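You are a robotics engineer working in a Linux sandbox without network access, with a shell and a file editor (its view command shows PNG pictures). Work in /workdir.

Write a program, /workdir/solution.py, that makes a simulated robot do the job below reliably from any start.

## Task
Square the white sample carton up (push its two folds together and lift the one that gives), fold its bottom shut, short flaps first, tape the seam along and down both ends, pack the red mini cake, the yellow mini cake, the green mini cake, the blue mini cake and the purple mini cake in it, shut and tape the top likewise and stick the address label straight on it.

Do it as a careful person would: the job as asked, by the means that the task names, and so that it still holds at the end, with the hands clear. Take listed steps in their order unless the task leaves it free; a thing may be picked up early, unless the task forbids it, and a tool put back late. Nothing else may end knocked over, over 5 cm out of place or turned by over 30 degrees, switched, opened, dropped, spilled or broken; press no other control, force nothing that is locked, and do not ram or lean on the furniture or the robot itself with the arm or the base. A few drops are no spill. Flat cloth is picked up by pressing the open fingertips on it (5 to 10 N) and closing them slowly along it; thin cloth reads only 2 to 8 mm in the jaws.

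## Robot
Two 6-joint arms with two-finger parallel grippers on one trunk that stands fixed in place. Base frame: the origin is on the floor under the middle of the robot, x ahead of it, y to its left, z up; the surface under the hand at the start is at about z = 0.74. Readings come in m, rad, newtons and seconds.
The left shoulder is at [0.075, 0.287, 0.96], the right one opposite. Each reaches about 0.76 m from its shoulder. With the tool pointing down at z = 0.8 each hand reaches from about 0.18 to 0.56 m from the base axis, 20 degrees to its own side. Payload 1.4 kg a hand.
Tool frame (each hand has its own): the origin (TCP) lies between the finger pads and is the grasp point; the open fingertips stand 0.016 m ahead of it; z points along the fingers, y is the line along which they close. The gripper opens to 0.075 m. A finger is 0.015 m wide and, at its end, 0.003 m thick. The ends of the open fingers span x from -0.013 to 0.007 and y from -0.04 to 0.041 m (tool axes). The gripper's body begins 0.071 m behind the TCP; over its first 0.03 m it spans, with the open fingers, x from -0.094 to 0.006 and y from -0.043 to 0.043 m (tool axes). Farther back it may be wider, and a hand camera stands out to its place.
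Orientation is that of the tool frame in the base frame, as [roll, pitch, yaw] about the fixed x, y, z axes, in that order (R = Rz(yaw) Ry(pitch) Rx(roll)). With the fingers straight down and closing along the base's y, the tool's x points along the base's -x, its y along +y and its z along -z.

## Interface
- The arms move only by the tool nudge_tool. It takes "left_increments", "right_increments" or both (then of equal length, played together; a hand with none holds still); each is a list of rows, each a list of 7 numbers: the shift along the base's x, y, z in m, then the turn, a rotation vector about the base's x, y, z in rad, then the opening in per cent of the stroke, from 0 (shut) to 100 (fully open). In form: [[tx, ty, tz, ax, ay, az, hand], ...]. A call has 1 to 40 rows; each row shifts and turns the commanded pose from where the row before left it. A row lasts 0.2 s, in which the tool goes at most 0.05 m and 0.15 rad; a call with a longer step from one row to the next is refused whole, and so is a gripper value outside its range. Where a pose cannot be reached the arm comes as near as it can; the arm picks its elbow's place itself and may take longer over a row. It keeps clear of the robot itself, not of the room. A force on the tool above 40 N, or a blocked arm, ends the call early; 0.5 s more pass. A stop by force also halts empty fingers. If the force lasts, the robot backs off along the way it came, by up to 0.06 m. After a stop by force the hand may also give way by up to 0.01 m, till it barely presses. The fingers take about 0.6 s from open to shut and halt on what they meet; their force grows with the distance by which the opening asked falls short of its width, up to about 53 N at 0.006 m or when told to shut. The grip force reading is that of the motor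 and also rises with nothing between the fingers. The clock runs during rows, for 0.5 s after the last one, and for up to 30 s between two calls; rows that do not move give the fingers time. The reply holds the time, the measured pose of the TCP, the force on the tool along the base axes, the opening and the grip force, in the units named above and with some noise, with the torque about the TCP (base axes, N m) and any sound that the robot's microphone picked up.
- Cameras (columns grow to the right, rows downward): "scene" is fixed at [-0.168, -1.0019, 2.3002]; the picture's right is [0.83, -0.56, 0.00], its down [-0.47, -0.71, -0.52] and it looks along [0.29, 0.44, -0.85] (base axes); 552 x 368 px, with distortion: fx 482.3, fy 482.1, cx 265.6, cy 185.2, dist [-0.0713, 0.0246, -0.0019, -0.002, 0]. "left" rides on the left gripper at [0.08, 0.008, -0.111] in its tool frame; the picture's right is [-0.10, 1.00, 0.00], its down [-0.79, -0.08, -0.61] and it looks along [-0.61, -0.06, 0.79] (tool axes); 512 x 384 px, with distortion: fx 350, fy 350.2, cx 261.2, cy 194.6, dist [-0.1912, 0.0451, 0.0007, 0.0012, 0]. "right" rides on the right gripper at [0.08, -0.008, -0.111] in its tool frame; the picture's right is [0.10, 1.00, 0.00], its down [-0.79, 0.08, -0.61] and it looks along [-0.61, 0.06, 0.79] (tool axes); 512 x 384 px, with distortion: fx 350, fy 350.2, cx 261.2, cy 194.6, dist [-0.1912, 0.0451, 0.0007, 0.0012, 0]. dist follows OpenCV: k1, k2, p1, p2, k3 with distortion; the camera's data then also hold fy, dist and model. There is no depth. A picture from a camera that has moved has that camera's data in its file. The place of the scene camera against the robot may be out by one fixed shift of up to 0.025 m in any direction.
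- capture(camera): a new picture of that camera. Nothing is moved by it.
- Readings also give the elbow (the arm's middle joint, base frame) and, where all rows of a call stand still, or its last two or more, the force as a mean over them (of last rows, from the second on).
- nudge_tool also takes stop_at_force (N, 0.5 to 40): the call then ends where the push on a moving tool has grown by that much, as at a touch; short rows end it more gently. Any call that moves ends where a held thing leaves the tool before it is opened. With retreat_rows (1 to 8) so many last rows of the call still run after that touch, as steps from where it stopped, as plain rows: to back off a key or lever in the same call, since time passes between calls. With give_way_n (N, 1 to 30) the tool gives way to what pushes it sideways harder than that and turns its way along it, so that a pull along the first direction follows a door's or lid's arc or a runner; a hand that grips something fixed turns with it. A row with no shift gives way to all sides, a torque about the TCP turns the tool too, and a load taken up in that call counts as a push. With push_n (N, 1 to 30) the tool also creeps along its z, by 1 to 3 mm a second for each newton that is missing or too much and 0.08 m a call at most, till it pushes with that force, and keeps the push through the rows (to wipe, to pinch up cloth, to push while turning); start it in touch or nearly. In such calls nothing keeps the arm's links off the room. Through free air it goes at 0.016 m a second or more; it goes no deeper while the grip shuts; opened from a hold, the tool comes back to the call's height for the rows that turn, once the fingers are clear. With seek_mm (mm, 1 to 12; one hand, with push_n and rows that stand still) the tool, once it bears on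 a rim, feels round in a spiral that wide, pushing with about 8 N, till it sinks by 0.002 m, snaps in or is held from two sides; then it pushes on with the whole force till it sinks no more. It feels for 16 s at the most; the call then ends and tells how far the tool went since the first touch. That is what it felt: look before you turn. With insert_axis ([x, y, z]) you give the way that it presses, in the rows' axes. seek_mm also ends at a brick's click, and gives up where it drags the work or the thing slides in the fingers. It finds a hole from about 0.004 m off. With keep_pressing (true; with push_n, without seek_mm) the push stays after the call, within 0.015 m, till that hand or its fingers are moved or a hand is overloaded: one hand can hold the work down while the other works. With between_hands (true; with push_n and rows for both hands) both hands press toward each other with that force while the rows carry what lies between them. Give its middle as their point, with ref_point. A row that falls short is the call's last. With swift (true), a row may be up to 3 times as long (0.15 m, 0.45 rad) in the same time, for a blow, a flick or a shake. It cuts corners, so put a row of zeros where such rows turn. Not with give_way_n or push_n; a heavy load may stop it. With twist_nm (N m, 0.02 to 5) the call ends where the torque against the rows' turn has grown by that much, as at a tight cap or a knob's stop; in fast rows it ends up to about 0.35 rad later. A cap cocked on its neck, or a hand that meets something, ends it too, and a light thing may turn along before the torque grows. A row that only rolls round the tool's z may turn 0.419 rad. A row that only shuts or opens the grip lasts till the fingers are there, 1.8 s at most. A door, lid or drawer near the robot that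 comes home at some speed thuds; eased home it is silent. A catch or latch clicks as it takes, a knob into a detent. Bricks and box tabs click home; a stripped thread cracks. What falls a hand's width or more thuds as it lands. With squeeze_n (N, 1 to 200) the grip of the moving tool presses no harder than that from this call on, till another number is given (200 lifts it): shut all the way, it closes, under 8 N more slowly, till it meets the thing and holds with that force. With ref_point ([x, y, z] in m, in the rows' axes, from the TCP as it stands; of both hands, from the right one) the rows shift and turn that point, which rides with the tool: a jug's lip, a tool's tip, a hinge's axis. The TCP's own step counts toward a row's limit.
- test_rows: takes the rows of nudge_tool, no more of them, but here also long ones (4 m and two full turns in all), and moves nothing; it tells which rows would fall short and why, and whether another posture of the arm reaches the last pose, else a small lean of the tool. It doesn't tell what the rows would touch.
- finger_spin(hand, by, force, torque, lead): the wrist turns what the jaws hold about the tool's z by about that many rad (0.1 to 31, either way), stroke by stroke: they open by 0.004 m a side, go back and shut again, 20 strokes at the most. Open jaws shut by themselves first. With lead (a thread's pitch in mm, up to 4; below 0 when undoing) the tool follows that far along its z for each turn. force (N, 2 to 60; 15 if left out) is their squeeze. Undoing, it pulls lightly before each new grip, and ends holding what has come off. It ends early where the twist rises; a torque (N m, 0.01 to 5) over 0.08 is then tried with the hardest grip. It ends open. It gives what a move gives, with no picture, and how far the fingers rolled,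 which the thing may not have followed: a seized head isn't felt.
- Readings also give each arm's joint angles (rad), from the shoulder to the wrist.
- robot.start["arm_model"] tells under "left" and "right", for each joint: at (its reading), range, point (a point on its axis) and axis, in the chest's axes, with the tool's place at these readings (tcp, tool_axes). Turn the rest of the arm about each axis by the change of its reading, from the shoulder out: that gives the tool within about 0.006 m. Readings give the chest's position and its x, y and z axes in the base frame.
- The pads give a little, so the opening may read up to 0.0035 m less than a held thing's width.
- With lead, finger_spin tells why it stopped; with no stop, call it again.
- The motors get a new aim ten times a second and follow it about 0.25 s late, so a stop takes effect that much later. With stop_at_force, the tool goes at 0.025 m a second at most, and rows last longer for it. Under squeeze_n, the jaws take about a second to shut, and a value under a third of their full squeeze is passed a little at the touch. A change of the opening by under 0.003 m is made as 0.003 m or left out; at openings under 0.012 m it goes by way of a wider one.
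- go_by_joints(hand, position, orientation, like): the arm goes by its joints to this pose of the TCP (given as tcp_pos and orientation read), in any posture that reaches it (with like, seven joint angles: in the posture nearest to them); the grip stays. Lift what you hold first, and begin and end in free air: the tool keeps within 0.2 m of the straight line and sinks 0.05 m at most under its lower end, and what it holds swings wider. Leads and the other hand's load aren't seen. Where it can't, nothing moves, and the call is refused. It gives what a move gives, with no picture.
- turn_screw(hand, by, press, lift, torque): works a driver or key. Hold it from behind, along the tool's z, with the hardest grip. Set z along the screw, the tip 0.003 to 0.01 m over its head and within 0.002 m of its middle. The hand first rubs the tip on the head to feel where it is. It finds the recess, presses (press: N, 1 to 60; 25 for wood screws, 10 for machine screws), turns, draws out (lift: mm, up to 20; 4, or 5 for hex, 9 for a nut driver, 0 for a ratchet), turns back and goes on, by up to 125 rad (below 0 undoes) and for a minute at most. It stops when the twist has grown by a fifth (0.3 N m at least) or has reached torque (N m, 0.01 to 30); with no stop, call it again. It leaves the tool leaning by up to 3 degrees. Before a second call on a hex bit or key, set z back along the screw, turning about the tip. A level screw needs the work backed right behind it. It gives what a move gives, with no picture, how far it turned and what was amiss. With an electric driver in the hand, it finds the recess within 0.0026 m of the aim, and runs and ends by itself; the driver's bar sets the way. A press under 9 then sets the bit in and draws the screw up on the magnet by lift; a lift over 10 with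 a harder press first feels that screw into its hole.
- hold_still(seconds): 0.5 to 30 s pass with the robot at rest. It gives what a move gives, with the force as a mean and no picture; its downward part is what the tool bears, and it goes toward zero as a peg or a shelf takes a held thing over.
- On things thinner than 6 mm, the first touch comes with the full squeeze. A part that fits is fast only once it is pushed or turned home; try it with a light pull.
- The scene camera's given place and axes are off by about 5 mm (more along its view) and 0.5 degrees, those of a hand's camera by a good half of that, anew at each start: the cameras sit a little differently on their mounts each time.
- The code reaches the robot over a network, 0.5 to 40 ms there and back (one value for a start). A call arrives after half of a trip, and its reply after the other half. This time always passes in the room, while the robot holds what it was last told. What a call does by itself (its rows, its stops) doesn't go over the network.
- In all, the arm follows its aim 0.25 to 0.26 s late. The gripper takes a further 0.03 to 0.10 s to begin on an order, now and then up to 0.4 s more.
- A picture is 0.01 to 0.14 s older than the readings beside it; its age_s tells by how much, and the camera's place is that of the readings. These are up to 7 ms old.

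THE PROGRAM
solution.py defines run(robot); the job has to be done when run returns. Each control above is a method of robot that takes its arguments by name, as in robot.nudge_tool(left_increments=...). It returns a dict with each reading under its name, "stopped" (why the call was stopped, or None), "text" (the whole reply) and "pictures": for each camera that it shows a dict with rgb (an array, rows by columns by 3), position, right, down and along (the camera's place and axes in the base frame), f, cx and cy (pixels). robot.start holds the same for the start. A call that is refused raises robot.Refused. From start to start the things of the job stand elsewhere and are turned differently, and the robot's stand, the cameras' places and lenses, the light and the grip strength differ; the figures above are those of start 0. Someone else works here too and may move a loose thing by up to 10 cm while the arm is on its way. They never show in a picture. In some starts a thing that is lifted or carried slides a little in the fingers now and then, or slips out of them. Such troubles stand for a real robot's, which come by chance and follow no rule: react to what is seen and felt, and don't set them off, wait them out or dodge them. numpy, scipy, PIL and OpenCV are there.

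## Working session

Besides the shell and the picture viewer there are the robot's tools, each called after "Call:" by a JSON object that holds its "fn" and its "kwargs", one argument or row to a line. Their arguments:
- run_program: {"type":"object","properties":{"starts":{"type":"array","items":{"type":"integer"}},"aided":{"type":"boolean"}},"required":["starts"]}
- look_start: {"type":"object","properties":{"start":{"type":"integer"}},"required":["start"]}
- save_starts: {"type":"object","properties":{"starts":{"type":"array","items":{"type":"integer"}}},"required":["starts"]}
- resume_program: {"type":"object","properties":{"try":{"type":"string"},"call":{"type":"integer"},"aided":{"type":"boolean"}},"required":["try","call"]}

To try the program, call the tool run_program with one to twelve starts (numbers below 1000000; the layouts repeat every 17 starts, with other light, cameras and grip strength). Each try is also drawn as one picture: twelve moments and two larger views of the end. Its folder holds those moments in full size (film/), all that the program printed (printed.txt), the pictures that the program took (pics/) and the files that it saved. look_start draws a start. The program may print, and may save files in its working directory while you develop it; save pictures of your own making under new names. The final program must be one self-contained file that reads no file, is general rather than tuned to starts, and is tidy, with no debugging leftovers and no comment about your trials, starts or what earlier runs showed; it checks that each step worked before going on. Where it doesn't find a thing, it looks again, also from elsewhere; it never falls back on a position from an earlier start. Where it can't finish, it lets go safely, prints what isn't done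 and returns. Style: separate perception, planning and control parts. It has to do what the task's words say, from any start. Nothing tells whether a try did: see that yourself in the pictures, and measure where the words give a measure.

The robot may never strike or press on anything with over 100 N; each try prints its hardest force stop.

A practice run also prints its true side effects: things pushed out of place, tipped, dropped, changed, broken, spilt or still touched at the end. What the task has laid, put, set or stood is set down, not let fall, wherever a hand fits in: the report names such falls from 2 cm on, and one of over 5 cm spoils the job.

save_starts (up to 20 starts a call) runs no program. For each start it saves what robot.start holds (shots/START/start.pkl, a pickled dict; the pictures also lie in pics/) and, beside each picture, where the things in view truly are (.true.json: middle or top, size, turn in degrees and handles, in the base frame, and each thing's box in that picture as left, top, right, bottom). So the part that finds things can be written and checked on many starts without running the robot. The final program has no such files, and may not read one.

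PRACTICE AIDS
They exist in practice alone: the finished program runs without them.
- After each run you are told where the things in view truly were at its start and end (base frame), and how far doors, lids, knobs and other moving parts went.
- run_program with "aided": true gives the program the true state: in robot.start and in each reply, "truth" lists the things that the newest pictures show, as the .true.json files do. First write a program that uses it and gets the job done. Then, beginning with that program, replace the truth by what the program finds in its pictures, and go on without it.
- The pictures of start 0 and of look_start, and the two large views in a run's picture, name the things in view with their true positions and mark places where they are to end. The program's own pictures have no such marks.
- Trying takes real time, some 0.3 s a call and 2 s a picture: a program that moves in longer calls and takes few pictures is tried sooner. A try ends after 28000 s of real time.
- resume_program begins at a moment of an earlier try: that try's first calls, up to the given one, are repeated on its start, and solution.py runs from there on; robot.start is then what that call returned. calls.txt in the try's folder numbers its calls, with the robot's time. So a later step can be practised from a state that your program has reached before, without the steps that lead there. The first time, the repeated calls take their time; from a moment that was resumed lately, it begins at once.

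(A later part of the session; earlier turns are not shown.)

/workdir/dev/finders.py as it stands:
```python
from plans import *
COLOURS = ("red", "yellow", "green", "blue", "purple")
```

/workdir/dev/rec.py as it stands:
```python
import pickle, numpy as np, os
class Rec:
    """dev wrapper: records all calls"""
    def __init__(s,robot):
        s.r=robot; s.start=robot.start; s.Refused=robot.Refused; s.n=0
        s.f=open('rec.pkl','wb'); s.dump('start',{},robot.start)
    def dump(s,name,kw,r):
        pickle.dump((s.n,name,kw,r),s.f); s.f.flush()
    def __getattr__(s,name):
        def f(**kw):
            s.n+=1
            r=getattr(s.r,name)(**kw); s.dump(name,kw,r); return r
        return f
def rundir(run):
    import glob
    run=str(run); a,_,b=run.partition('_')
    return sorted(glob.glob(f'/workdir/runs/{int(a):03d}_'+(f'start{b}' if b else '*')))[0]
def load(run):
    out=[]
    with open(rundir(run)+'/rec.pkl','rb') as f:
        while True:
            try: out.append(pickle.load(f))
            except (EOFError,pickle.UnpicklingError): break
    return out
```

```bash
cd /workdir/dev && cat geometry.py control.py
```

```text
import contextlib
import re
import itertools

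import cv2
import numpy as np
from scipy.optimize import least_squares
from scipy.sparse import coo_matrix
from scipy.sparse.csgraph import connected_components
from scipy.spatial.transform import Rotation

# =====================================================================================
# Geometry and arm kinematics
# =====================================================================================
PI = np.pi
DEG = PI / 180
EX, EY, EZ = np.eye(3)
TABLE_Z = 0.74
SIDE = {"left": 1, "right": -1}
OTHER = {"left": "right", "right": "left"}


class Failure(Exception):
    """A step did not work."""


def vec(*values):
    return np.array(values, float)


def norm(v):
    return float(np.linalg.norm(v))


def unit(v):
    return np.asarray(v, float) / norm(v)


def wrap(angle, period=2 * PI):
    return (angle + period / 2) % period - period / 2


def heading(angle):
    return vec(np.cos(angle), np.sin(angle), 0)


def azimuth(v):
    return float(np.arctan2(v[1], v[0]))


def rx(a):
    c, s = np.cos(a), np.sin(a)
    return np.array([[1, 0, 0], [0, c, -s], [0, s, c]])


def ry(a):
    c, s = np.cos(a), np.sin(a)
    return np.array([[c, 0, s], [0, 1, 0], [-s, 0, c]])


def rz(a):
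    c, s = np.cos(a), np.sin(a)
    return np.array([[c, -s, 0], [s, c, 0], [0, 0, 1]])


def expm(v):
    return cv2.Rodrigues(np.asarray(v, float))[0]


def logm(R):
    return Rotation.from_matrix(R).as_rotvec()


def cross(a, b):
    return vec(a[1] * b[2] - a[2] * b[1], a[2] * b[0] - a[0] * b[2], a[0] * b[1] - a[1] * b[0])


def pose(p=(0, 0, 0), R=None):
    T = np.eye(4)
    T[:3, 3] = p
    if R is not None:
        T[:3, :3] = R
    return T


def inv(T):
    return pose(-T[:3, :3].T @ T[:3, 3], T[:3, :3].T)


def tf(T, points):
    return np.asarray(points, float) @ T[:3, :3].T + T[:3, 3]


def shifted(T, shift):
    return pose(T[:3, 3] + shift, T[:3, :3])


def raised(T, height):
    return shifted(T, height * EZ)


def drawn_back(T, distance):
    """A tool pose moved back along its fingers."""
    return T @ pose((0, 0, -distance))


def turned(T, R, about):
    """T turned by R about a fixed point."""
    return pose(about, R) @ pose(-np.asarray(about, float)) @ T


def frame(z, x=None, y=None):
    """Axes with the given z, and with x or y as near as can be to the one given."""
    z = unit(z)
    if x is None:
        x = cross(y, z)
    x = unit(np.asarray(x, float) - z * np.dot(x, z))
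    return np.column_stack([x, cross(z, x), z])


def placed(R, point, at):
    """The pose with axes R that brings its own `point` to `at`."""
    return pose(np.asarray(at, float) - R @ np.asarray(point, float), R)


def difference(A, B):
    """Shift and rotation vector that lead from pose A to pose B."""
    return np.r_[B[:3, 3] - A[:3, 3], logm(B[:3, :3] @ A[:3, :3].T)]


def moved(T, d):
    return pose(T[:3, 3] + d[:3], expm(d[3:]) @ T[:3, :3])


JOINT_LOW = vec(-2.583, -1.535, 0.035, -1.535, 0.035, -2.059)
JOINT_HIGH = vec(3.019, 2.059, 3.054, 1.535, 3.106, 2.059)
ELBOW_STRAIGHT = np.arctan2(0.06, 0.245)
TOOL_AXES = np.array([[0, 0, 1.0], [0, 1, 0], [-1, 0, 0]])
WRIST_TO_TCP = vec(0.044, 0, 0.1663)
FINGERS_DOWN = np.diag([-1.0, 1, -1])


def arm_base(hand):
    return vec(0.06, 0.3 * SIDE[hand], 0.96)


def chain(hand, q):
    """Tool pose, joint places and joint axes of the nominal arm."""
    s = -SIDE[hand]
    R = rz(s * q[0])
    base = arm_base(hand)
    shoulder, pitch_axis = base + R[:, 0] * 0.02, R[:, 1]
    R = R @ ry(q[1])
    elbow = shoulder + R[:, 2] * 0.264
    R = R @ ry(q[2] - PI / 2)
    knuckle = elbow + R @ vec(0.245, 0, 0.06)
    R = R @ ry(q[3])
    wrist, yaw_axis = knuckle + R[:, 0] * 0.074, -s * R[:, 2]
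    R = R @ rz(-s * (q[4] - PI / 2)) @ rx(s * q[5]) @ TOOL_AXES
    return (pose(wrist + R @ WRIST_TO_TCP, R), np.array([base, shoulder, elbow, knuckle, wrist, wrist]),
            np.array([s * EZ, pitch_axis, pitch_axis, pitch_axis, yaw_axis, s * R[:, 2]]))


def forward(hand, q):
    return chain(hand, q)[0]


def inverse(hand, T):
    """Joint angles (elbow up) for one tool pose or an array of them; beyond reach the elbow's angle turns negative."""
    s, R = -SIDE[hand], T[..., :3, :3]
    w = T[..., :3, 3] - R @ WRIST_TO_TCP - arm_base(hand)
    swing = np.arctan2(w[..., 1], w[..., 0])
    c, n = np.cos(swing)[..., None], np.sin(swing)[..., None]
    ahead, across, up = c * R[..., 0, :] + n * R[..., 1, :], c * R[..., 1, :] - n * R[..., 0, :], R[..., 2, :]
    yaw = np.arcsin(np.clip(across[..., 2], -1, 1))
    pitch = wrap(np.arctan2(-up[..., 2], ahead[..., 2]) - PI / 2) + PI / 2
    roll = np.arctan2(across[..., 0], across[..., 1])
    r, h = np.hypot(w[..., 0], w[..., 1]) - 0.02 - 0.074 * np.cos(pitch), w[..., 2] + 0.074 * np.sin(pitch)
    upper, fore = 0.264, np.hypot(0.245, 0.06)
    cosine = (r * r + h * h - upper ** 2 - fore ** 2) / (2 * upper * fore)
    bend = np.arccos(np.clip(cosine, -1, 1))
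    shoulder = np.arctan2(r, h) - np.arctan2(fore * np.sin(bend), upper + fore * np.cos(bend))
    elbow = bend + ELBOW_STRAIGHT
    return np.stack([s * swing, shoulder, np.where(cosine > 1, 0.9 - cosine, elbow), pitch - shoulder - elbow + PI / 2,
                     PI / 2 - s * yaw, s * roll], -1)


def joint_margin(q):
    """How far (rad) postures are from the joints' ends and from the stretched elbow."""
    return np.minimum(np.minimum(q - JOINT_LOW, JOINT_HIGH - q).min(-1), 0.6 * (q[..., 2] - ELBOW_STRAIGHT - 0.2))


class ArmModel:
    """How the true arm differs from its readings: joint zeros, base, camera mount and sag."""
    SPREAD = np.r_[vec(0.4, 0.7, 0.7, 2.5, 2, 2) * DEG, [0.012] * 3, vec(1, 1.5, 0.7) * DEG, [0.003] * 3, [0.3 * DEG] * 3]
    FLEX = vec(0, 0.05, 0.02, 0.5, 0.8, 0.5) * DEG
    PLAY = vec(0, 0, 0, 0.13, 0.07, 0) * DEG

    def __init__(self, hand, errors=None):
        self.hand = hand
        self.errors = np.zeros(18) if errors is None else errors
        self.zeros = self.errors[:6]
        self.base = shifted(turned(np.eye(4), expm(self.errors[9:12]), arm_base(hand)), self.errors[6:9])
        self.mount = pose(self.errors[12:15], expm(self.errors[15:]))
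        self.load = (0.0, vec(0, 0, 0))

    def sag(self, q):
        T, places, axes = chain(self.hand, q)
        centres = np.array([(places[1] + places[2]) / 2, (places[2] + places[3]) / 2, (places[3] + places[4]) / 2,
                            tf(T, (-0.044, 0, -0.17)), tf(T, (-0.035, 0, -0.11)), tf(T, self.load[1])])
        weights = 9.81 * vec(1.3, 0.9, 0.4, 0.35, 0.65, self.load[0])
        torque = np.zeros(6)
        for j in range(1, 6):
            lever = weights[j - 1:] @ (centres[j - 1:] - places[j])
            torque[j] = lever[0] * axes[j, 1] - lever[1] * axes[j, 0]
        return self.FLEX * torque + self.PLAY * np.tanh(torque / 0.03)

    def true_pose(self, q, sag=None):
        return self.base @ forward(self.hand, q + self.zeros + (self.sag(q) if sag is None else sag))

    def joints_for(self, T):
        """The joint readings at which the tool truly is at T."""
        q = self.rough_joints(T)
        return q - self.sag(q)

    def rough_joints(self, poses):
        return inverse(self.hand, inv(self.base) @ poses) - self.zeros

    def margin(self, poses):
        return joint_margin(self.rough_joints(poses))
from views import *


# =====================================================================================
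# Control: moving the arms
# =====================================================================================
STROKE = 0.075
TIP = vec(0, 0, 0.016)
STIFFNESS = vec(80, 80, 80, 10, 10, 10)


class Step:
    """A true pose of the tool, the force that it is to exert there at one of its points, and its opening."""

    def __init__(self, T, force=(0, 0, 0), at=TIP, opening=None, torque=(0, 0, 0)):
        self.T, self.at, self.opening = T, at, opening
        self.wrench = np.r_[force, cross(T[:3, :3] @ at, force) + torque]

    def shifted(self, shift):
        step = Step(shifted(self.T, shift), at=self.at, opening=self.opening)
        step.wrench = self.wrench
        return step

    def toward(self, other, part):
        step = Step(moved(self.T, difference(self.T, other.T) * part), opening=self.opening + (other.opening - self.opening) * part)
        step.wrench = self.wrench + (other.wrench - self.wrench) * part
        return step


def jacobian(hand, q):
    T, places, axes = chain(hand, q)
    return np.c_[np.cross(axes, T[:3, 3] - places), axes].T


class Arms:
    """Both arms, moved in true coordinates through their calibrated models."""

    def __init__(self, robot):
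        self.robot = robot
        self.reading = robot.start
        self.model = {hand: ArmModel(hand) for hand in SIDE}
        self.aim, self.goal, self.bias = {}, {}, {hand: np.zeros(3) for hand in SIDE}
        self.adrift = set()
        for hand in SIDE:
            self.stay(hand, STROKE)

    def stay(self, hand, opening=None):
        """Take the place where the hand has got to as its aim."""
        self.aim[hand] = self.read_pose(hand)
        self.goal[hand] = Step(self.where(hand), opening=self.goal[hand].opening if opening is None else opening)

    def adopt(self, models):
        self.model = models
        for hand in SIDE:
            self.goal[hand].T = models[hand].true_pose(inverse(hand, self.aim[hand]))

    def joints(self, hand):
        return np.delete(np.array(self.reading[hand + "_joint angles"], float), 2)

    def read_pose(self, hand):
        return pose(self.reading[hand + "_tcp_pos"], Rotation.from_euler("xyz", self.reading[hand + "_orientation"]).as_matrix())

    def where(self, hand):
        """The true pose of the tool."""
        return self.model[hand].true_pose(self.joints(hand))

    def aimed(self, hand):
        return self.goal[hand].T

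    def width(self, hand):
        return self.reading[hand + "_grip_width"]

    def force(self, hand):
        return np.array(self.reading[hand + "_contact_force"], float)

    def pushing(self, hand, at=TIP):
        """The force that the tool exerts at one of its points, judged by how far the joints have given way."""
        q = self.joints(hand)
        J, T, (mass, centre) = jacobian(hand, q), forward(hand, q), self.model[hand].load
        torques = STIFFNESS * (inverse(hand, self.aim[hand]) - q) - J.T @ Step(T, 9.81 * mass * EZ, centre).wrench
        J = J[:3] + np.cross(J[3:].T, T[:3, :3] @ at).T
        friction = vec(0.5, 0.8, 0.8, 0.2, 0.12, 0.12)
        return np.linalg.lstsq(J.T / friction[:, None], torques / friction, rcond=None)[0]

    def look(self, camera):
        picture = self.robot.capture(camera=camera)["pictures"][camera]
        return View(picture, camera, self.joints(camera), self.model[camera]) if camera in SIDE else View(picture)

    def command_for(self, hand, step):
        q = self.model[hand].joints_for(step.T)
        if min((q - JOINT_LOW).min(), (JOINT_HIGH - q).min()) < -0.12:
            raise Failure("a pose is beyond the reach of the %s arm" % hand)
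        mass, centre = self.model[hand].load
        q = q + jacobian(hand, q).T @ (step.wrench + Step(step.T, 9.81 * mass * EZ, centre).wrench) / STIFFNESS
        return forward(hand, np.clip(q, JOINT_LOW + 0.002, JOINT_HIGH - 0.002))

    def play(self, steps, **options):
        """Send equally long lists of steps, one per hand. Returns why the motion was cut short, or None."""
        commands = {hand: [self.command_for(hand, step) for step in steps[hand]] for hand in steps}
        for first in range(0, max(map(len, steps.values())), 40):
            arguments = dict(options)
            for hand in steps:
                rows = arguments[hand + "_increments"] = []
                for T, step in zip(commands[hand][first:first + 40], steps[hand][first:]):
                    rows.append(difference(self.aim[hand], T).tolist() + [100 * min(1, max(0, step.opening / STROKE))])
                    self.aim[hand], self.goal[hand] = T, step
            self.reading = self.robot.nudge_tool(**arguments)
            short = re.search(r"out of reach[^\n]*?row (\d+)[^\n]*", self.reading["text"])
            if self.reading["stopped"] or short:
                self.adrift.update(steps)
                for hand in steps:
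                    if self.reading["stopped"]:
                        self.stay(hand)
                    else:
                        self.aim[hand], self.goal[hand] = (sent[hand][first + int(short[1]) - 1] for sent in (commands, steps))
                return self.reading["stopped"] or short[0]
        return None

    def follow(self, paths, speed=0.12, turn=0.5, rest=0, **options):
        """Lead each hand through its poses or steps, all hands in step, at up to speed (m/s) and turn (rad/s)."""
        count = max(map(len, paths.values()))
        paths = {hand: [self.goal[hand]] + [s if isinstance(s, Step) else Step(s) for s in list(path) + [path[-1]] * (count - len(path))]
                 for hand, path in paths.items()}
        seconds = np.full(count, 1e-6)
        for hand, path in paths.items():
            for k, (a, b) in enumerate(zip(path, path[1:])):
                b.opening = a.opening if b.opening is None else b.opening
                d, sent = difference(a.T, b.T), difference(self.command_for(hand, a), self.command_for(hand, b))
                seconds[k] = max(seconds[k], norm(d[:3]) / speed, norm(d[3:]) / turn, norm(sent[:3]) / 0.21, norm(sent[3:]) / 0.64,
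                                 norm(b.wrench[:3] - a.wrench[:3]) / 15, abs(b.opening - a.opening) / 0.125)
        clock = np.r_[0, np.cumsum(seconds)]
        rows = int(np.ceil(clock[-1] / 0.2))
        places = np.interp(np.r_[np.arange(1, rows + 1) / rows, [1] * rest] * clock[-1], clock, np.arange(count + 1))
        return self.play({hand: [path[k].toward(path[k + 1], place - k) for place in places for k in [min(int(place), count - 1)]]
                          for hand, path in paths.items()}, **options)

    def go(self, hand, *path, **options):
        return self.follow({hand: path}, **options)

    def postures_along(self, hand, postures, count=40):
        """Evenly spaced postures from the present one through the given ones."""
        postures = [self.model[hand].joints_for(self.aimed(hand))] + list(postures)
        knots = np.r_[0, np.cumsum([np.abs(b - a).max() + 1e-9 for a, b in zip(postures, postures[1:])])]
        return np.array([np.interp(np.linspace(0, knots[-1], count + 1)[1:], knots, joint) for joint in np.transpose(postures)]).T

    def swing(self, routes, opening=None, speed=0.21, turn=0.64):
        """Move by the joints through lists of postures, both hands at once."""
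        paths = {}
        for hand, postures in routes.items():
            along, self.bias[hand] = self.postures_along(hand, postures), np.zeros(3)
            start, end = self.goal[hand].opening, (opening or {}).get(hand, self.goal[hand].opening)
            paths[hand] = [Step(self.model[hand].true_pose(q), opening=width) for q, width in zip(along, np.linspace(start, end, len(along)))]
        return self.follow(paths, speed, turn)

    def jump(self, hand, q, goal=None):
        """A quick move through free air to joint readings. After it the commanded pose is known for sure."""
        T = forward(hand, q)
        self.reading = self.robot.go_by_joints(hand=hand, position=T[:3, 3].tolist(), like=np.insert(q, 2, 0).tolist(),
                                               orientation=Rotation.from_matrix(T[:3, :3]).as_euler("xyz").tolist())
        self.aim[hand], self.goal[hand] = T, goal or Step(self.model[hand].true_pose(q), opening=self.goal[hand].opening)
        if self.reading["stopped"]:
            self.stay(hand)
        else:
            self.adrift.discard(hand)
        return self.reading["stopped"]

    def heard(self, sound):
        return sound in str(self.reading.get("heard"))

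    def grip(self, hand, opening, rows=3, **options):
        step = self.goal[hand].toward(self.goal[hand], 0)
        step.opening = opening
        return self.play({hand: [step] * rows}, **options)

    def rest(self, seconds=0.5):
        self.reading = self.robot.hold_still(seconds=seconds)

    def settle(self, targets, tolerance=0.0015, tries=3):
        """Make up for the joints' friction till the tools truly stand at their targets."""
        for _ in range(tries):
            errors = {hand: difference(self.where(hand), T) for hand, T in targets.items()}
            off = {hand: d for hand, d in errors.items() if norm(d[:3]) > tolerance or norm(d[3:]) > 10 * tolerance}
            if not off:
                break
            self.follow({hand: [moved(self.aimed(hand), 0.8 * d)] for hand, d in off.items()})

    def track(self, legs, free=np.eye(3), gain=0.6, **options):
        """Follow legs of steps, one leg a call, and make up along the free directions for where the tools fall short."""
        for leg in legs:
            for hand in leg:
                self.bias[hand] = self.bias[hand] @ np.transpose(free) @ free
            stop = self.follow({hand: [step.shifted(self.bias[hand]) for step in steps] for hand, steps in leg.items()}, **options)
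            if stop:
                raise Failure("an arm was stopped: %s" % stop)
            for hand, steps in leg.items():
                short = tf(steps[-1].T, steps[-1].at) - tf(self.where(hand), steps[-1].at)
                self.bias[hand] = np.clip(self.bias[hand] + gain * (short @ np.transpose(free)) @ free, -0.03, 0.03)
```

```bash
cd /workdir/dev && cat job.py
```

```text
from finders import *


# =====================================================================================
# Control: the steps of the job
# =====================================================================================
NONE = np.zeros((0, 4))
CAKE_SPOTS = ((-0.076, -0.08, 0.04), (-0.076, -0.08, -0.04), (-0.012, -0.028, 0.04), (-0.012, -0.028, -0.04), (0.028, 0.012, 0))
SIGHT = {"left": unit(vec(0.25, -0.6, -0.75)), "right": unit(vec(0.4, 0.3, -0.85))}


def confirm(condition, otherwise):
    if not condition:
        raise Failure(otherwise)


class Job:
    def __init__(self, robot):
        self.arms = Mover(robot)
        self.things = self.arms.things
        self.gun_home = self.gun_grip = self.gun_rest = None

    @property
    def carton(self):
        return self.things["carton"]

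    # ---- looking -------------------------------------------------------------------
    def pictures(self, cameras):
        self.arms.rest()
        return [self.arms.look(camera) for camera in cameras]

    def view_from(self, hands, target, distance=0.42):
        poses = {hand: plan_view(self.arms, hand, target, SIGHT[hand], distance) for hand in hands}
        try:
            self.arms.travel(poses, STROKE)
        except Failure:
            for hand in hands:
                self.arms.travel({hand: plan_view(self.arms, hand, target, SIGHT[hand], distance)}, STROKE)

    def see_carton(self, expected=None, hands=tuple(SIDE)):
        """Measure the carton anew; the given hands are free to move for a good view."""
        self.things["carton"] = expected = expected or self.carton
        self.view_from(hands, expected.T[:3, 3])
        self.things["carton"] = find_carton(self.pictures(("scene", *SIDE)), expected, self.arms)
        return self.carton

    def survey(self):
        views = survey(self.arms)
        self.arms.adopt(calibrate(views)[0])
        self.things.update(find_things(views, self.arms.look("scene")))

    # ---- small motions -------------------------------------------------------------
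    def move(self, paths, **options):
        stop = self.arms.follow(paths, **options)
        confirm(not stop, "an arm was stopped: %s" % stop)

    def go(self, hand, *path, **options):
        self.move({hand: path}, **options)

    def arrive(self, hand, T, **options):
        self.go(hand, T, **options)
        self.arms.settle({hand: T})

    def pinch(self, paths):
        """Hands come by the first pose of their paths to the second, and take a flap there."""
        arms, poses = self.arms, {hand: path[1] for hand, path in paths.items()}
        arms.travel({hand: path[0] for hand, path in paths.items()}, PINCH_OPENING)
        self.move({hand: [T] for hand, T in poses.items()}, speed=0.08)
        arms.settle(poses, 0.003, 2)
        self.move({hand: [Step(arms.aimed(hand), opening=0)] for hand in poses}, rest=3)
        for hand in poses:
            confirm(0.0012 < arms.width(hand) < 0.009, "the %s hand has missed the flap" % hand)

    # ---- loose things --------------------------------------------------------------
    def pick_cake(self, hand, name, tilt):
        """Take a cake with the given tilt of the tool; returns the tool's pose in the cake's frame."""
        arms, grips = self.arms, cake_grips([CAKE_TILTS[tilt]], CAKE_YAWS)
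        for _ in range(3):
            expected = self.things[name]
            swing = np.abs(arms.model[hand].rough_joints(expected.T @ grips) - arms.posture(hand)).max(1)
            grip = best(grips, cake_merits(arms, hand, name, expected.T)[tilt], "take the %s cake" % name, 0.15, -0.005 * swing)
            arms.travel({hand: raised(expected.T @ grip, 0.06)}, CAKE_OPENING)
            cake = self.things[name] = find_cake(self.pictures([hand]), name, expected)
            if norm(cake.T[:3, 3] - expected.T[:3, 3]) < 0.012:
                break
        self.go(hand, raised(cake.T @ grip, 0.04), raised(cake.T @ grip, 0.002), speed=0.08)
        arms.settle({hand: cake.T @ grip})
        arms.grip(hand, 0, 8, squeeze_n=3)
        confirm(0.044 < arms.width(hand) < 0.06, "the %s cake is not in the hand" % name)
        grip = inv(cake.T) @ arms.where(hand)
        arms.take(hand, carried(inv(grip), Cake.BALLS))
        del self.things[name]
        self.go(hand, raised(arms.aimed(hand), 0.07), speed=0.1)
        return grip

    def set_cake_down(self, hand, path, opening):
        """The path leads from free air to above the place, down, along to the place, and up again."""
        arms, (entry, above, low, there, clear) = self.arms, path
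        arms.travel({hand: entry}, speed=0.16, turn=0.55)
        self.arrive(hand, above, speed=0.1)
        arms.bias[hand] = (arms.aimed(hand) - above)[:3, 3]
        arms.track([{hand: [Step(T)]} for T in (low, there, raised(there, -0.004))], speed=0.06)
        arms.let_go(hand, opening)
        self.go(hand, clear, entry, speed=0.1)
        arms.grip(hand, opening, 1, squeeze_n=200)

    def move_cake(self, name, zone, tilts=None):
        """Carry a cake to a free spot clear of the zone's points, where the right hand can take it with one of the tilts, if any are given."""
        arms, cake = self.arms, self.things[name]
        others = [other for other in self.things if other not in (name, "table")]
        spots = [on_table((x, y)) for x in np.arange(0.22, 0.62, 0.025) for y in np.arange(-0.1, 0.34, 0.025)]
        spots = [T for T in spots if self.things["bench"].inside(T[:3, 3]) > 0.05 and Cake(T).distance(zone).min() > 0.02
                 and clearance(arms, raised(T, 0.02)[None, :3, 3], others) > Cake.RADIUS + 0.022]
        spots.sort(key=lambda T: norm(T[:2, 3] - (0.33, -0.1)) + 0.3 * norm(T[:3, 3] - cake.T[:3, 3]))
        taking, found = {hand: cake_merits(arms, hand, name, cake.T).max(1) for hand in SIDE}, (-9,)
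        for T in spots:
            for hand in [hand for hand in SIDE if taking[hand].max() > found[0]]:
                setting = cake_merits(arms, hand, name, T)
                merits = np.minimum(np.minimum(taking[hand], setting.max(1)), 0.15) - 0.0002 * np.abs(CAKE_TILTS)
                merit = min(merits.max(), cake_merits(arms, "right", name, T)[tilts].max() if tilts is not None else 9)
                if merit > found[0]:
                    found = (merit, hand, merits.argmax(), T, setting[merits.argmax()].argmax())
            if found[0] > 0.08:
                break
        require(found[0], "move the %s cake" % name)
        _, hand, tilt, T, yaw = found
        arms.travel({OTHER[hand]: PARK[OTHER[hand]]})
        self.pick_cake(hand, name, tilt)
        there = T @ cake_grips([CAKE_TILTS[tilt]], CAKE_YAWS)[yaw]
        self.set_cake_down(hand, [raised(there, height) for height in (0.07, 0.04, 0.008, 0.004, 0.04)], CAKE_OPENING)
        self.things[name] = Cake(T)

    def take_gun(self, grip, lift):
        arms = self.arms
        for _ in range(3):
            expected = self.things["gun"]
            self.view_from(["right"], tf(expected.T, Gun.MIDDLE), 0.36)
            gun = self.things["gun"] = find_gun(self.pictures(["right"]), expected)
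            if separation(gun, expected) < 0.03:
                break
        require(gun_merits(arms, gun, grip[None])[0], "take the tape gun")
        arms.travel({"right": raised(gun.T @ grip, 0.06)}, 0.05)
        self.arrive("right", gun.T @ grip, speed=0.08)
        arms.grip("right", 0, 5, squeeze_n=200)
        confirm(0.017 < arms.width("right") < 0.027, "the tape gun is not in the hand")
        self.gun_home, self.gun_rest, self.gun_grip = self.gun_home or gun, gun, grip
        arms.take("right", carried(inv(grip), Gun.BALLS), Gun.MASS, tf(inv(grip), Gun.CENTRE))
        del self.things["gun"]
        self.go("right", raised(gun.T @ grip, lift), speed=0.05)

    def put_gun_down(self, place):
        arms, T = self.arms, place.T @ self.gun_grip
        self.go("right", raised(T, 0.015), speed=0.08, turn=0.4)
        self.go("right", Step(T, -2 * EZ, inv(self.gun_grip)[:3, 3] / 2), speed=0.04)
        self.things["gun"], self.gun_grip = place, None
        arms.let_go("right", 0.05)
        self.go("right", raised(T, 0.06))

    def move_gun(self, places, liking, taping=False):
        grip, place = plan_gun_move(self.arms, self.things["gun"], places, liking, taping)
        self.take_gun(grip, 0.03)
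        self.arms.travel({"right": raised(place.T @ grip, 0.03)}, speed=0.1, turn=0.4)
        self.put_gun_down(place)

    def stage_gun(self):
        """Lay the gun so that the hand can take it for taping."""
        if gun_merits(self.arms, self.things["gun"], TAPING_GRIP[None])[0] < 0.03:
            places = gun_places((22, 28, 34, 40))
            self.move_gun(places, [-separation(place, self.gun_home or self.things["gun"]) for place in places], True)

    def return_gun(self):
        if self.gun_home and separation(self.things["gun"], self.gun_home) > 0.02:
            self.move_gun([self.gun_home], [0])

    # ---- the carton's place and shape ----------------------------------------------
    def drag(self, goal, spots, force):
        """Slide the carton to a pose with fingertips that press on it."""
        arms, carton = self.arms, self.carton
        paths, merit = plan_drag(arms, carton, goal, spots)
        if merit < 0:
            paths, merit = plan_drag(arms, carton, between(carton.T, goal, 0.6), {"right": np.mean(list(spots.values()), 0)})
        require(merit, "drag the carton")
        arms.travel({hand: raised(path[0], 0.04) for hand, path in paths.items()}, 0)
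        self.move({hand: [raised(path[0], 0.004), Step(path[0], -force * EZ)] for hand, path in paths.items()}, speed=0.06)
        pulls = {hand: 0.3 * force * unit(tf(path[-1], TIP) - tf(path[0], TIP) + 1e-9) - force * EZ for hand, path in paths.items()}
        arms.track([{hand: [Step(path[k], pulls[hand])] for hand, path in paths.items()} for k in (1, 2, 3)], np.eye(3)[:2], speed=0.06)
        ends = {hand: arms.where(hand) for hand in paths}
        self.move({hand: [T, raised(T, 0.04)] for hand, T in ends.items()}, speed=0.1)
        self.see_carton(carton.moved_to(goal if len(paths) == 2 else between(carton.T, goal, 0.6)))

    def make_room(self):
        """Bring the flat carton to where it can be squared, and the loose things out of its way."""
        arms = self.arms
        for _ in range(4):
            flat = self.carton
            there = plan_squaring_site(arms, flat)
            way = [flat.moved_to(between(flat.T, there.T, part)).points() for part in (0.33, 0.66)]
            hands = [arms.spheres(hand, poses, 0) for hand, poses in squaring_poses(there).items()]
            hands = [centres.reshape(-1, 3) - np.tile(radii, len(centres))[:, None] * EZ for centres, radii in hands]
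            stands = [Carton(standing_site(arms, yaw) @ pose(TOP * EZ)).points() for yaw in (WORKING_YAW, TAPING_YAW)]
            zone = np.concatenate([squaring_sweep(there)] + way * (separation(there, flat) > 0.001) + hands + stands)
            for name in COLOURS:
                if self.things[name].distance(zone).min() < 0.012:
                    self.move_cake(name, zone)
            if clearance(arms, zone, ["gun"]) < 0.012:
                places = [place for place in gun_places((0, 12, 24, 30, 36)) if min(block.distance(zone).min() for block in place.blocks()) > 0.02]
                self.move_gun(places, [0.2 * (gun_merits(arms, place, TAPING_GRIP[None])[0] > 0.06) - separation(place, self.things["gun"])
                                       for place in places])
            if separation(there, flat) < 0.001:
                return
            self.drag(there.T, {"left": (-0.1, 0.004, 0), "right": (0.08, 0.006, 0)}, 4)
        raise Failure("the flat carton does not come to its place")

    def lead_fold(self, flat, *stages):
        """Lead the right fold along its arc through stages (angle, force), against the left fingertip on the other fold."""
        left, steps = fold_tool("left", flat, -0.125, 0), []
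        for angle, force in stages:
            T = on_arc(flat, angle)
            push = force * unit(tf(left, TIP) - tf(T, TIP))
            steps.append((Step(left, -push * vec(1, 1, 0) - 2 * EZ), Step(T, push)))
        self.move(dict(zip(SIDE, zip(*steps))), speed=0.05)
        radius = norm(tf(self.arms.where("right"), TIP) - tf(on_table(*footing(flat)), (LENGTH / 2, 0, 0)))
        confirm(radius > 0.145, "the fingertip has slipped off the fold")

    def buckle(self, flat, height):
        """Push the flat carton's folds together and lift the right one."""
        arms, u = self.arms, heading(footing(flat)[1])
        down = {"left": fold_tool("left", flat, -0.135, 0), "right": fold_tool("right", flat, 0.309, 0)}
        arms.travel({hand: raised(T, 0.05) for hand, T in down.items()}, 0)
        self.move({hand: [raised(T, 0.008)] for hand, T in down.items()}, speed=0.08)
        arms.settle({hand: raised(T, 0.008) for hand, T in down.items()}, 0.003, 1)
        self.move({hand: [Step(raised(arms.aimed(hand), -0.008), -3 * EZ)] for hand in SIDE}, speed=0.04, rest=1)
        height += tf(arms.where("right"), TIP)[2] - TABLE_Z
        self.go("right", raised(down["right"], height))
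        arms.settle({"right": fold_tool("right", flat, 0.301, height)}, 0.0007, 4)
        left, right = fold_tool("left", flat, -0.125, 0), shifted(arms.aimed("right"), -0.009 * u)
        for force, lift in ((3, 0), (12, 0), (25, 0), (25, 0.007), (25, 0.02)):
            self.move({"left": [Step(left, force * u - 2 * EZ)], "right": [Step(raised(right, lift), -force * u)]}, speed=0.03)
        self.lead_fold(flat, (15, 25), (25, 22), (35, 17))
        span = norm(tf(arms.where("right"), TIP) - tf(arms.where("left"), TIP))
        confirm(span < 0.389, "the carton has not opened")

    def meet_fold(self, flat, angle):
        """Set the fingertips on both folds of a carton that stands partly open."""
        arms, u = self.arms, heading(footing(flat)[1])
        left, right = fold_tool("left", flat, -0.137, 0), on_arc(flat, angle)
        outward = unit(heading(footing(flat)[1]) * np.cos(angle * DEG / 2) + EZ * np.sin(angle * DEG / 2))
        arms.travel({"left": raised(shifted(left, -0.01 * u), 0.04), "right": shifted(right, 0.04 * outward)}, 0)
        self.move({"left": [raised(left, 0.006), Step(left, -2 * EZ)], "right": [shifted(right, 0.016 * outward)]}, speed=0.06)
        arms.settle({"right": shifted(right, 0.016 * outward)}, 0.001)
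        self.lead_fold(flat, (angle, 3), (angle, np.interp(angle, (20, 60, 90), (20, 9, 6))))

    def lean_over(self, flat, angle, seconds):
        """Lead the walls from their angle over to the other side and keep them there, so that they spring back square."""
        press = unit(-EZ - 0.22 * heading(footing(flat)[1]))
        self.lead_fold(flat, *[stage for stage in ((45, 13), (55, 10), (65, 8), (78, 6)) if stage[0] > angle], (max(angle, 90), 6))
        self.move({"left": [fold_tool("left", flat, -0.16, 0.04), fold_tool("left", flat, -0.24, 0.12)],
                   "right": [Step(on_arc(flat, 94), 8 * press), Step(on_arc(flat, 98), 11 * press)]})
        self.go("right", *[Step(on_arc(flat, angle), 10 * press) for angle in (108, 116, 124, 132, 137)], speed=0.05)
        self.arms.rest(seconds)
        self.go("right", *[Step(on_arc(flat, angle), 2 * press) for angle in (125, 112, 100)], raised(on_arc(flat, 94), 0.008),
                raised(on_arc(flat, 94), 0.05), speed=0.06)
        self.see_carton(lying_carton(*footing(flat), 0, flat.flaps))

    def square(self):
        for seconds in (6, 10, 20):
            angle = 90 - self.carton.shear / DEG
            if angle < 12:
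                self.buckle(self.carton, 0.007)
            else:
                self.meet_fold(self.carton, angle)
            self.lean_over(self.carton, angle, seconds)
            if self.carton.shear < 4 * DEG:
                break
        confirm(abs(self.carton.shear) < 12 * DEG, "the carton is not square")

    def stand_up(self, foot):
        arms, carton = self.arms, self.carton
        meet, path, merit, standing = plan_stand_up(arms, carton, standing_site(arms, WORKING_YAW), foot)
        require(merit, "stand the carton up")
        arms.travel({"right": drawn_back(meet, FLAP_ENTRY)}, 0.05)
        self.arrive("right", meet, speed=0.06)
        self.go("right", Step(between(meet, path[0], 0.5), opening=0.02), Step(path[0], opening=0), rest=3, speed=0.05)
        confirm(0.0012 < arms.width("right") < 0.009, "the right hand has missed the flap")
        self.go("right", *[raised(T, -0.004 * (k >= 4)) for k, T in enumerate(path)][1:], speed=0.06, rest=1)
        arms.grip("right", 0.05)
        self.go("right", drawn_back(path[-1], 0.06), speed=0.08)
        self.see_carton(standing.folded({FAR_FLAP: -10 * DEG}))

    def lay_down(self):
        arms = self.arms
        for _ in range(3):
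            there = plan_turning_site(arms, self.carton)
            if there is self.carton:
                break
            self.drag(there.T, {"left": (-0.092, 0.0, TOP + 0.002), "right": (0.092, 0.0, TOP + 0.002)}, 4)
        path, merit, lying_down = plan_lay_down(arms, self.carton)
        require(merit, "lay the carton down")
        arms.travel({"left": PARK["left"], "right": raised(path[0], 0.04)}, 0)
        self.arrive("right", raised(path[0], 0.008), speed=0.06)
        arms.bias["right"] = (arms.aimed("right") - raised(path[0], 0.008))[:3, 3]
        arms.track([{"right": [Step(T, -force * EZ)]} for T, force in zip(path, (4, 4, 3, 2, 1.5))], np.eye(3)[:2], speed=0.04)
        self.go("right", *path[5:], speed=0.03)
        self.see_carton(lying_down)

    # ---- flaps ---------------------------------------------------------------------
    def spread(self):
        arms = self.arms
        paths, spread = plan_spread(arms, self.carton, standing_site(arms, TAPING_YAW), -46 * DEG)
        self.pinch(paths)
        self.move({hand: [Step(T, -EZ) for T in path[2:5]] for hand, path in paths.items()}, speed=0.06)
        arms.rest(4)
        self.move({hand: [path[3], Step(path[3], opening=PINCH_OPENING)] for hand, path in paths.items()}, speed=0.08)
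        self.move({hand: [path[5]] for hand, path in paths.items()})
        self.see_carton(spread)

    def fold(self, hand, pinch, roll, press, holding=None):
        """Bend a flap and keep the fingertip on it. The other hand, if it is holding a flap down, leaves when this one takes over."""
        arms = self.arms
        self.pinch({hand: pinch})
        self.go(hand, *roll[:3], speed=0.07)
        if holding:
            self.leave_flap(OTHER[hand], holding)
            arms.travel({OTHER[hand]: PARK[OTHER[hand]]})
        arms.track([{hand: [step]} for step in roll[3:] + press + press[-1:]], EZ[None], speed=0.07)

    def leave_flap(self, hand, steps):
        self.go(hand, steps[-2].T, raised(steps[2].T, 0.01), raised(steps[2].T, 0.06), speed=0.08)

    def fold_alone(self, hand, key, last, seconds):
        arms, carton = self.arms, self.carton
        plan = plan_fold(arms, hand, carton, key, last)
        arms.travel({OTHER[hand]: PARK[OTHER[hand]]})
        self.fold(hand, *plan)
        arms.rest(seconds)
        self.leave_flap(hand, plan[2])
        self.see_carton(carton.folded({key: 0.64 * (last - 12) * DEG}))

    def crease(self, hand, key, seconds):
        """Bend a flap far beyond level, so that it springs back to level."""
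        arms, carton = self.arms, self.carton
        steps = plan_crease(arms, hand, carton, key)
        arms.travel({OTHER[hand]: PARK[OTHER[hand]], hand: raised(steps[0].T, 0.03)}, steps[0].opening)
        arms.track([{hand: [step]} for step in steps[:1] * 2 + steps + steps[-1:]], speed=0.05)
        arms.rest(seconds)
        self.go(hand, *[Step(step.T, opening=step.opening) for step in steps[-2::-1]], raised(steps[0].T, 0.03), speed=0.06)
        self.see_carton(carton.folded({key: PI / 2}))

    def fold_short_flaps(self):
        self.fold_alone("right", RIGHT_FLAP, 100, 3)
        self.crease("right", RIGHT_FLAP, 2)

    def fold_far_flap(self):
        """The right hand folds the left short flap and holds it down till the far flap lies over it."""
        arms, carton = self.arms, self.carton
        short, far = plan_trapping(arms, carton)
        arms.travel({"left": PARK["left"]})
        self.fold("right", *short)
        self.fold("left", *far, holding=short[2])
        arms.rest(6)
        self.leave_flap("left", far[2])
        self.see_carton(carton.folded({LEFT_FLAP: 87 * DEG, FAR_FLAP: 50 * DEG}))

    def fold_long_flaps(self):
        """Leaves the left hand holding both flaps down."""
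        arms = self.arms
        self.fold_alone("left", NEAR_FLAP, 90, 6)
        carton = self.carton
        hold = plan_press(arms, "left", carton, [(-0.075, 0)], STROKE, alone=False)
        arms.travel({"left": raised(hold, 0.065)}, STROKE)
        self.go("left", raised(hold, 0.04), Step(raised(hold, 0.025), -3 * EZ), Step(hold, -10 * EZ), Step(hold, -16 * EZ), speed=0.04)
        carton = self.see_carton(carton.folded({key: PI / 2 for key in LONG_FLAPS + SHORT_FLAPS}), ["right"])
        confirm(min(carton.flaps[key] for key in LONG_FLAPS) > 80 * DEG, "the long flaps are not down")

    # ---- tape ----------------------------------------------------------------------
    def tape(self):
        arms, carton = self.arms, self.carton
        R = carton.T[:3, :3]
        raises, merit = plan_taping(arms, carton, TAPING_GRIP)
        require(merit, "tape the seam")
        self.take_gun(TAPING_GRIP, 0.06)
        grip = self.gun_grip
        roller = inv(grip)[:3, 3]

        def step(x, z, raise_by, fx=0.0, fz=0.0):
            return Step(gun_upright(carton, x, z, raise_by) @ grip, R @ vec(fx, 0, fz), roller)

        def run(steps):
            for s in steps:
                pressing = R.T @ s.wrench[:3]
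                arms.track([{"right": [s]}], R.T[np.abs(pressing) < 1.2], speed=0.05)

        steps = [step(x, z, raise_by, fx, fz) for (x, z, _, _, fx, fz), raise_by in zip(TAPE_PATH, raises)]
        cuts = [step(-WALL_RUN, TAPE_PATH[-1][1], raise_by, 4, 0) for raise_by in (42, 50, 56, 62)]
        off = step(-WALL_RUN - 0.025, TAPE_PATH[-1][1], 42)
        beside = arms.spheres("right", [s.T for s in steps[HAND_OVER:] + cuts + [off]])
        hold = plan_press(arms, "left", carton, [(-0.097, 0.046), (-0.08, 0.054), (-0.055, 0.066)], 0, beside, "hold the carton")
        arms.travel({"right": steps[0].T}, speed=0.15, turn=0.5)
        run(steps[:HAND_OVER + 1])
        self.go("left", arms.aimed("left"), raised(arms.aimed("left"), 0.035))
        arms.travel({"left": raised(hold, 0.03)}, 0)
        self.go("left", hold, Step(hold, -16 * EZ), speed=0.06)
        run(steps[HAND_OVER + 1:-3])
        self.go("left", Step(hold, -17 * EZ - 2 * R[:, 0]))
        run(steps[-3:])
        for cut in cuts:
            run([cut])
            if arms.heard("snap"):
                break
        self.move({"right": [off], "left": [Step(hold, -12 * EZ)]}, speed=0.05)
        self.go("left", hold, raised(hold, 0.03))
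        arms.travel({"left": PARK["left"]})
        arms.travel({"right": raised(self.gun_rest.T @ grip, 0.06)}, speed=0.15, turn=0.5)
        self.put_gun_down(self.gun_rest)
        self.see_carton()

    # ---- cakes and label -----------------------------------------------------------
    def pack(self, name):
        arms, spot = self.arms, CAKE_SPOTS[COLOURS.index(name)]
        paths, setting = plan_packing(arms, name, self.carton, spot)
        enough = min(0.09, setting.max() - 0.02)
        if np.minimum(setting, cake_merits(arms, "right", name, self.things[name].T).max(1) + 0.04).max() < enough:
            self.move_cake(name, self.carton.points(), setting > enough)
        arms.travel({"left": PARK["left"]})
        tilt = best(range(len(paths)), np.minimum(setting, cake_merits(arms, "right", name, self.things[name].T).max(1) + 0.04),
                    "pack the %s cake" % name, 0.2, -0.0002 * np.abs(CAKE_TILTS))
        self.pick_cake("right", name, tilt)
        self.set_cake_down("right", paths[tilt], 0.066)
        self.things[name] = Cake(self.carton.T @ pose((*spot[1:], FLOOR)))

    def stick_label(self):
        arms, carton = self.arms, self.carton
        arms.travel({"right": PARK["right"]})
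        self.view_from(["left"], self.things["feeder"].T[:3, 3], 0.33)
        label = (self.things.update(feeder=find_feeder(self.pictures(["left"]), self.things["feeder"])) or self.things["feeder"]).T
        way = np.array([label, shifted(label, -0.04 * label[:3, 0]), label_on(carton, 0, 0.012, 12), label_on(carton, 0.07, 0.07, 20)])
        grip = best(LABEL_GRIPS, arms.merits("left", way[:, None] @ LABEL_GRIPS, 0.035, ("feeder", "carton"), ends=0).min(0), "take the label",
                    0.15, -0.001 * np.arange(len(LABEL_GRIPS)))
        arms.travel({"left": way[1] @ grip}, 0.035)
        self.arrive("left", label @ grip, speed=0.04)
        arms.grip("left", 0, 5)
        self.go("left", *[shifted(label @ grip, rise * EZ - back * label[:3, 0]) for rise, back in ((0.015, 0.005), (0.05, 0.03))], speed=0.025)
        self.go("left", shifted(label @ grip, 0.14 * EZ - 0.06 * label[:3, 0]), speed=0.06)
        arms.take("left", carried(inv(grip), balls((-0.03, 0, -0.015), (0.03, 0, -0.055), 0.04, 2)))
        arms.travel({"left": label_on(carton, 0, 0.1) @ grip}, speed=0.12, turn=0.4)
        self.arrive("left", label_on(carton, 0, 0.075, 5) @ grip, speed=0.05)
        offset = (arms.aimed("left") - label_on(carton, 0, 0.075, 5) @ grip)[:3, 3]
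        self.go("left", *[shifted(label_on(carton, 0, height, pitch) @ grip, offset) for height, pitch in ((0.04, 15), (0.012, 12))], speed=0.03)
        arms.take("left", NONE)
        dab = plan_press(arms, "right", carton, [(0.015, 0)], alone=False)
        arms.travel({"right": raised(dab, 0.05)}, 0)
        self.go("right", dab, Step(dab, -8 * EZ), speed=0.05)
        arms.grip("left", 0.014)
        self.go("left", label_on(carton, 0.05, 0.012, 12) @ grip, speed=0.02)
        self.go("left", label_on(carton, 0.07, 0.07, 20) @ grip)
        self.go("right", dab, raised(dab, 0.05))
        arms.travel({"left": PARK["left"]})
        for x in (0.028, -0.015, -0.055):
            dab = plan_press(arms, "right", carton, [(x, 0)], 0.04)
            arms.travel({"right": raised(dab, 0.04)}, 0.04)
            self.go("right", dab, Step(dab, -7 * EZ), dab, raised(dab, 0.04), speed=0.06)
        self.see_carton()
```

View /workdir/runs/061_start3/film.png

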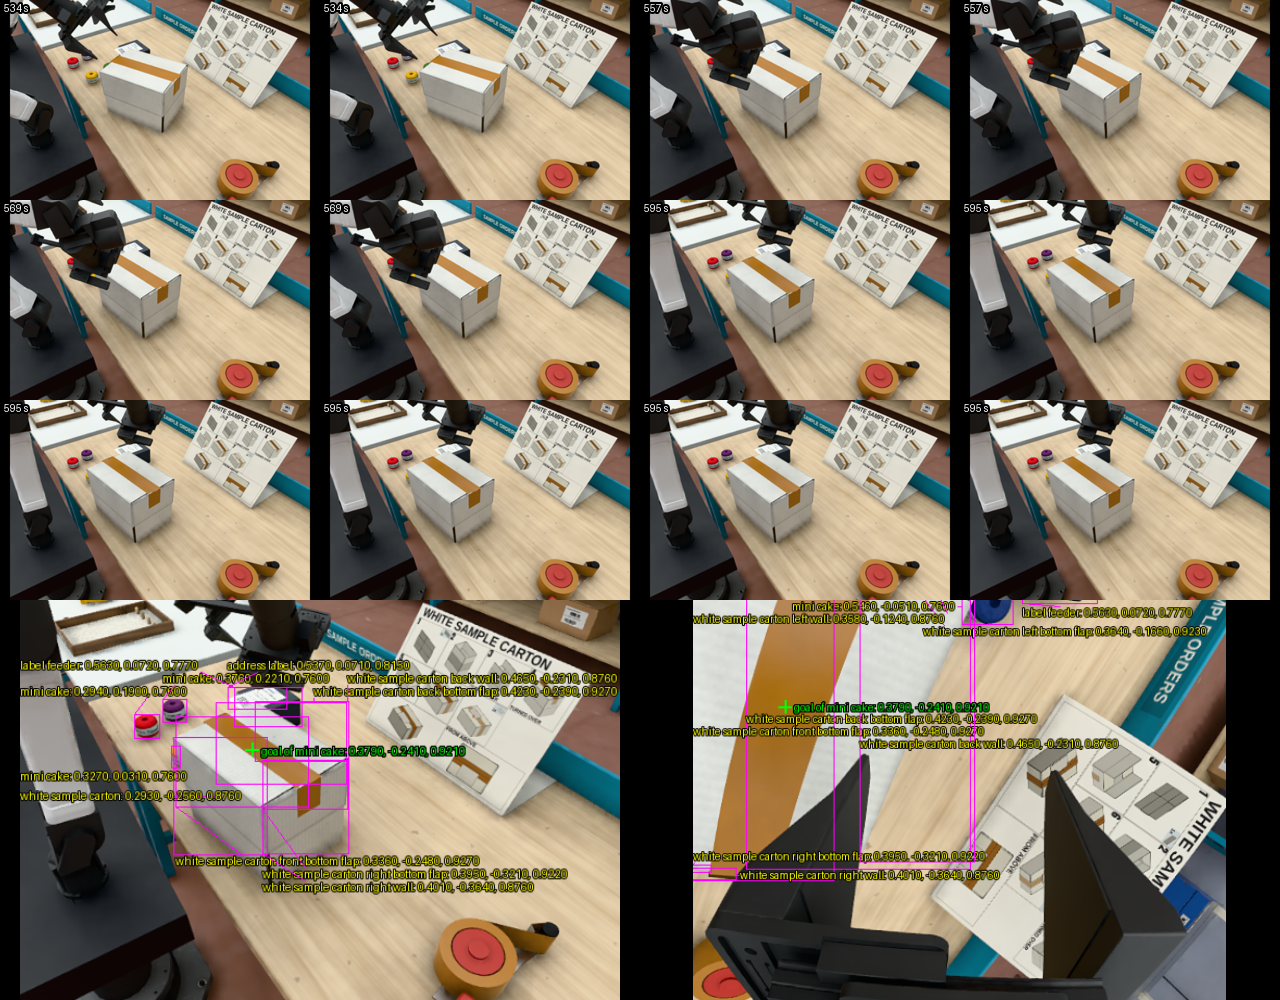

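```bash
cd /workdir/dev && python trace.py 61_3 346 372
```

```text
346 l*[382 -149 926] w0 r*[426 -332 926] w0 [0.409 -0.242 0.876] yaw -74.4 z[0. 0. 1.] shear 2.1 LRNF 90 93 90 90 / 1 0 1 0 x^0
347 l*[383 -148 925] w0 r*[426 -332 926] w0 [0.409 -0.242 0.876] yaw -74.3 z[-0. 0. 1.] shear 2.1 LRNF 90 93 90 90 / 1 0 0 0 x^0
348 l*[390 -145 925] w0 r*[421 -331 926] w0 [0.409 -0.24 0.876] yaw -77.8 z[0. 0. 1.] shear 2.1 LRNF 90 93 90 90 / 1 0 0 0 x^0
349 l*[390 -145 968] w0 r*[421 -332 964] w0 [0.409 -0.24 0.876] yaw -77.8 z[0. 0. 1.] shear 2.1 LRNF 90 93 90 90 / 1 0 0 0 x^0
350 l*[354 -80 1083] w75 r*[264 -264 1015] w74 [0.409 -0.24 0.876] yaw -77.8 z[0. 0. 1.] shear 2.1 LRNF 90 93 90 90 / 1 0 0 0 x^0
351 l[354 -80 1083] w75 r[264 -264 1015] w74 [0.409 -0.24 0.876] yaw -77.8 z[0. 0. 1.] shear 2.1 LRNF 90 93 90 90 / 1 0 0 0 x^0
355 l*[277 409 1054] w0 r*[470 -228 969] w0 [0.41 -0.24 0.876] yaw -77.8 z[-0. -0. 1.] shear 2.1 LRNF 90 93 90 90 / 1 0 0 1 x^-0
356 l[277 409 1054] w0 r*[475 -227 941] w0 [0.41 -0.24 0.876] yaw -77.8 z[-0. -0. 1.] shear 2.1 LRNF 90 93 90 90 / 1 0 0 1 x^-0
357 l[277 409 1054] w0 r*[474 -226 939] w0 [0.41 -0.24 0.876] yaw -77.8 z[-0. -0. 1.] shear 2.1 LRNF 90 93 90 90 / 1 0 0 1 x^-0
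358 l[277 409 1054] w0 r*[473 -226 934] w0 [0.41 -0.24 0.876] yaw -77.8 z[-0. -0. 1.] shear 2.1 LRNF 90 93 90 90 / 1 0 0 1 x^-0
359 l[277 409 1054] w0 r*[473 -227 933] w0 [0.41 -0.24 0.876] yaw -77.8 z[-0. -0. 1.] shear 2.1 LRNF 90 93 90 90 / 1 0 0 1 x^-0
360 l[277 409 1054] w0 r*[472 -227 927] w0 [0.412 -0.239 0.876] yaw -77.8 z[-0. -0. 1.] shear 2.1 LRNF 90 93 90 90 / 1 0 0 2 x^-0
361 l[277 409 1054] w0 r*[512 -217 928] w0 [0.442 -0.233 0.891] yaw -77.8 z[0.2 0.04 0.98] shear 2.1 LRNF 90 93 90 90 / 1 0 0 3 x^0
362 l[277 409 1054] w0 r*[551 -208 920] w0 [0.476 -0.225 0.899] yaw -77.9 z[0.41 0.09 0.91] shear 2.1 LRNF 90 93 90 90 / 1 0 0 3 x^-0
363 l[277 409 1054] w0 r*[576 -203 909] w0 [0.498 -0.221 0.901] yaw -77.7 z[0.53 0.12 0.84] shear 2.1 LRNF 90 92 90 90 / 1 0 0 3 x^0
364 l[277 409 1054] w0 r*[587 -201 903] w0 [0.508 -0.218 0.9] yaw -77.9 z[0.58 0.13 0.8] shear 2.1 LRNF 90 92 90 90 / 1 0 0 3 x^0
365 l[277 409 1054] w0 r*[577 -205 991] w0 [0.379 -0.244 0.876] yaw -79.8 z[-0. -0. 1.] shear 2.1 LRNF 90 92 90 90 / 1 0 0 1 x^0
366 l*[506 -12 1007] w75 r*[423 -203 1037] w75 [0.379 -0.244 0.876] yaw -79.8 z[-0. -0. 1.] shear 2.1 LRNF 90 92 90 90 / 1 0 0 1 x^-0
367 l[506 -12 1007] w75 r[424 -203 1037] w75 [0.379 -0.244 0.876] yaw -79.8 z[-0. -0. 1.] shear 2.1 LRNF 90 92 90 90 / 1 0 0 1 x^-0
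```

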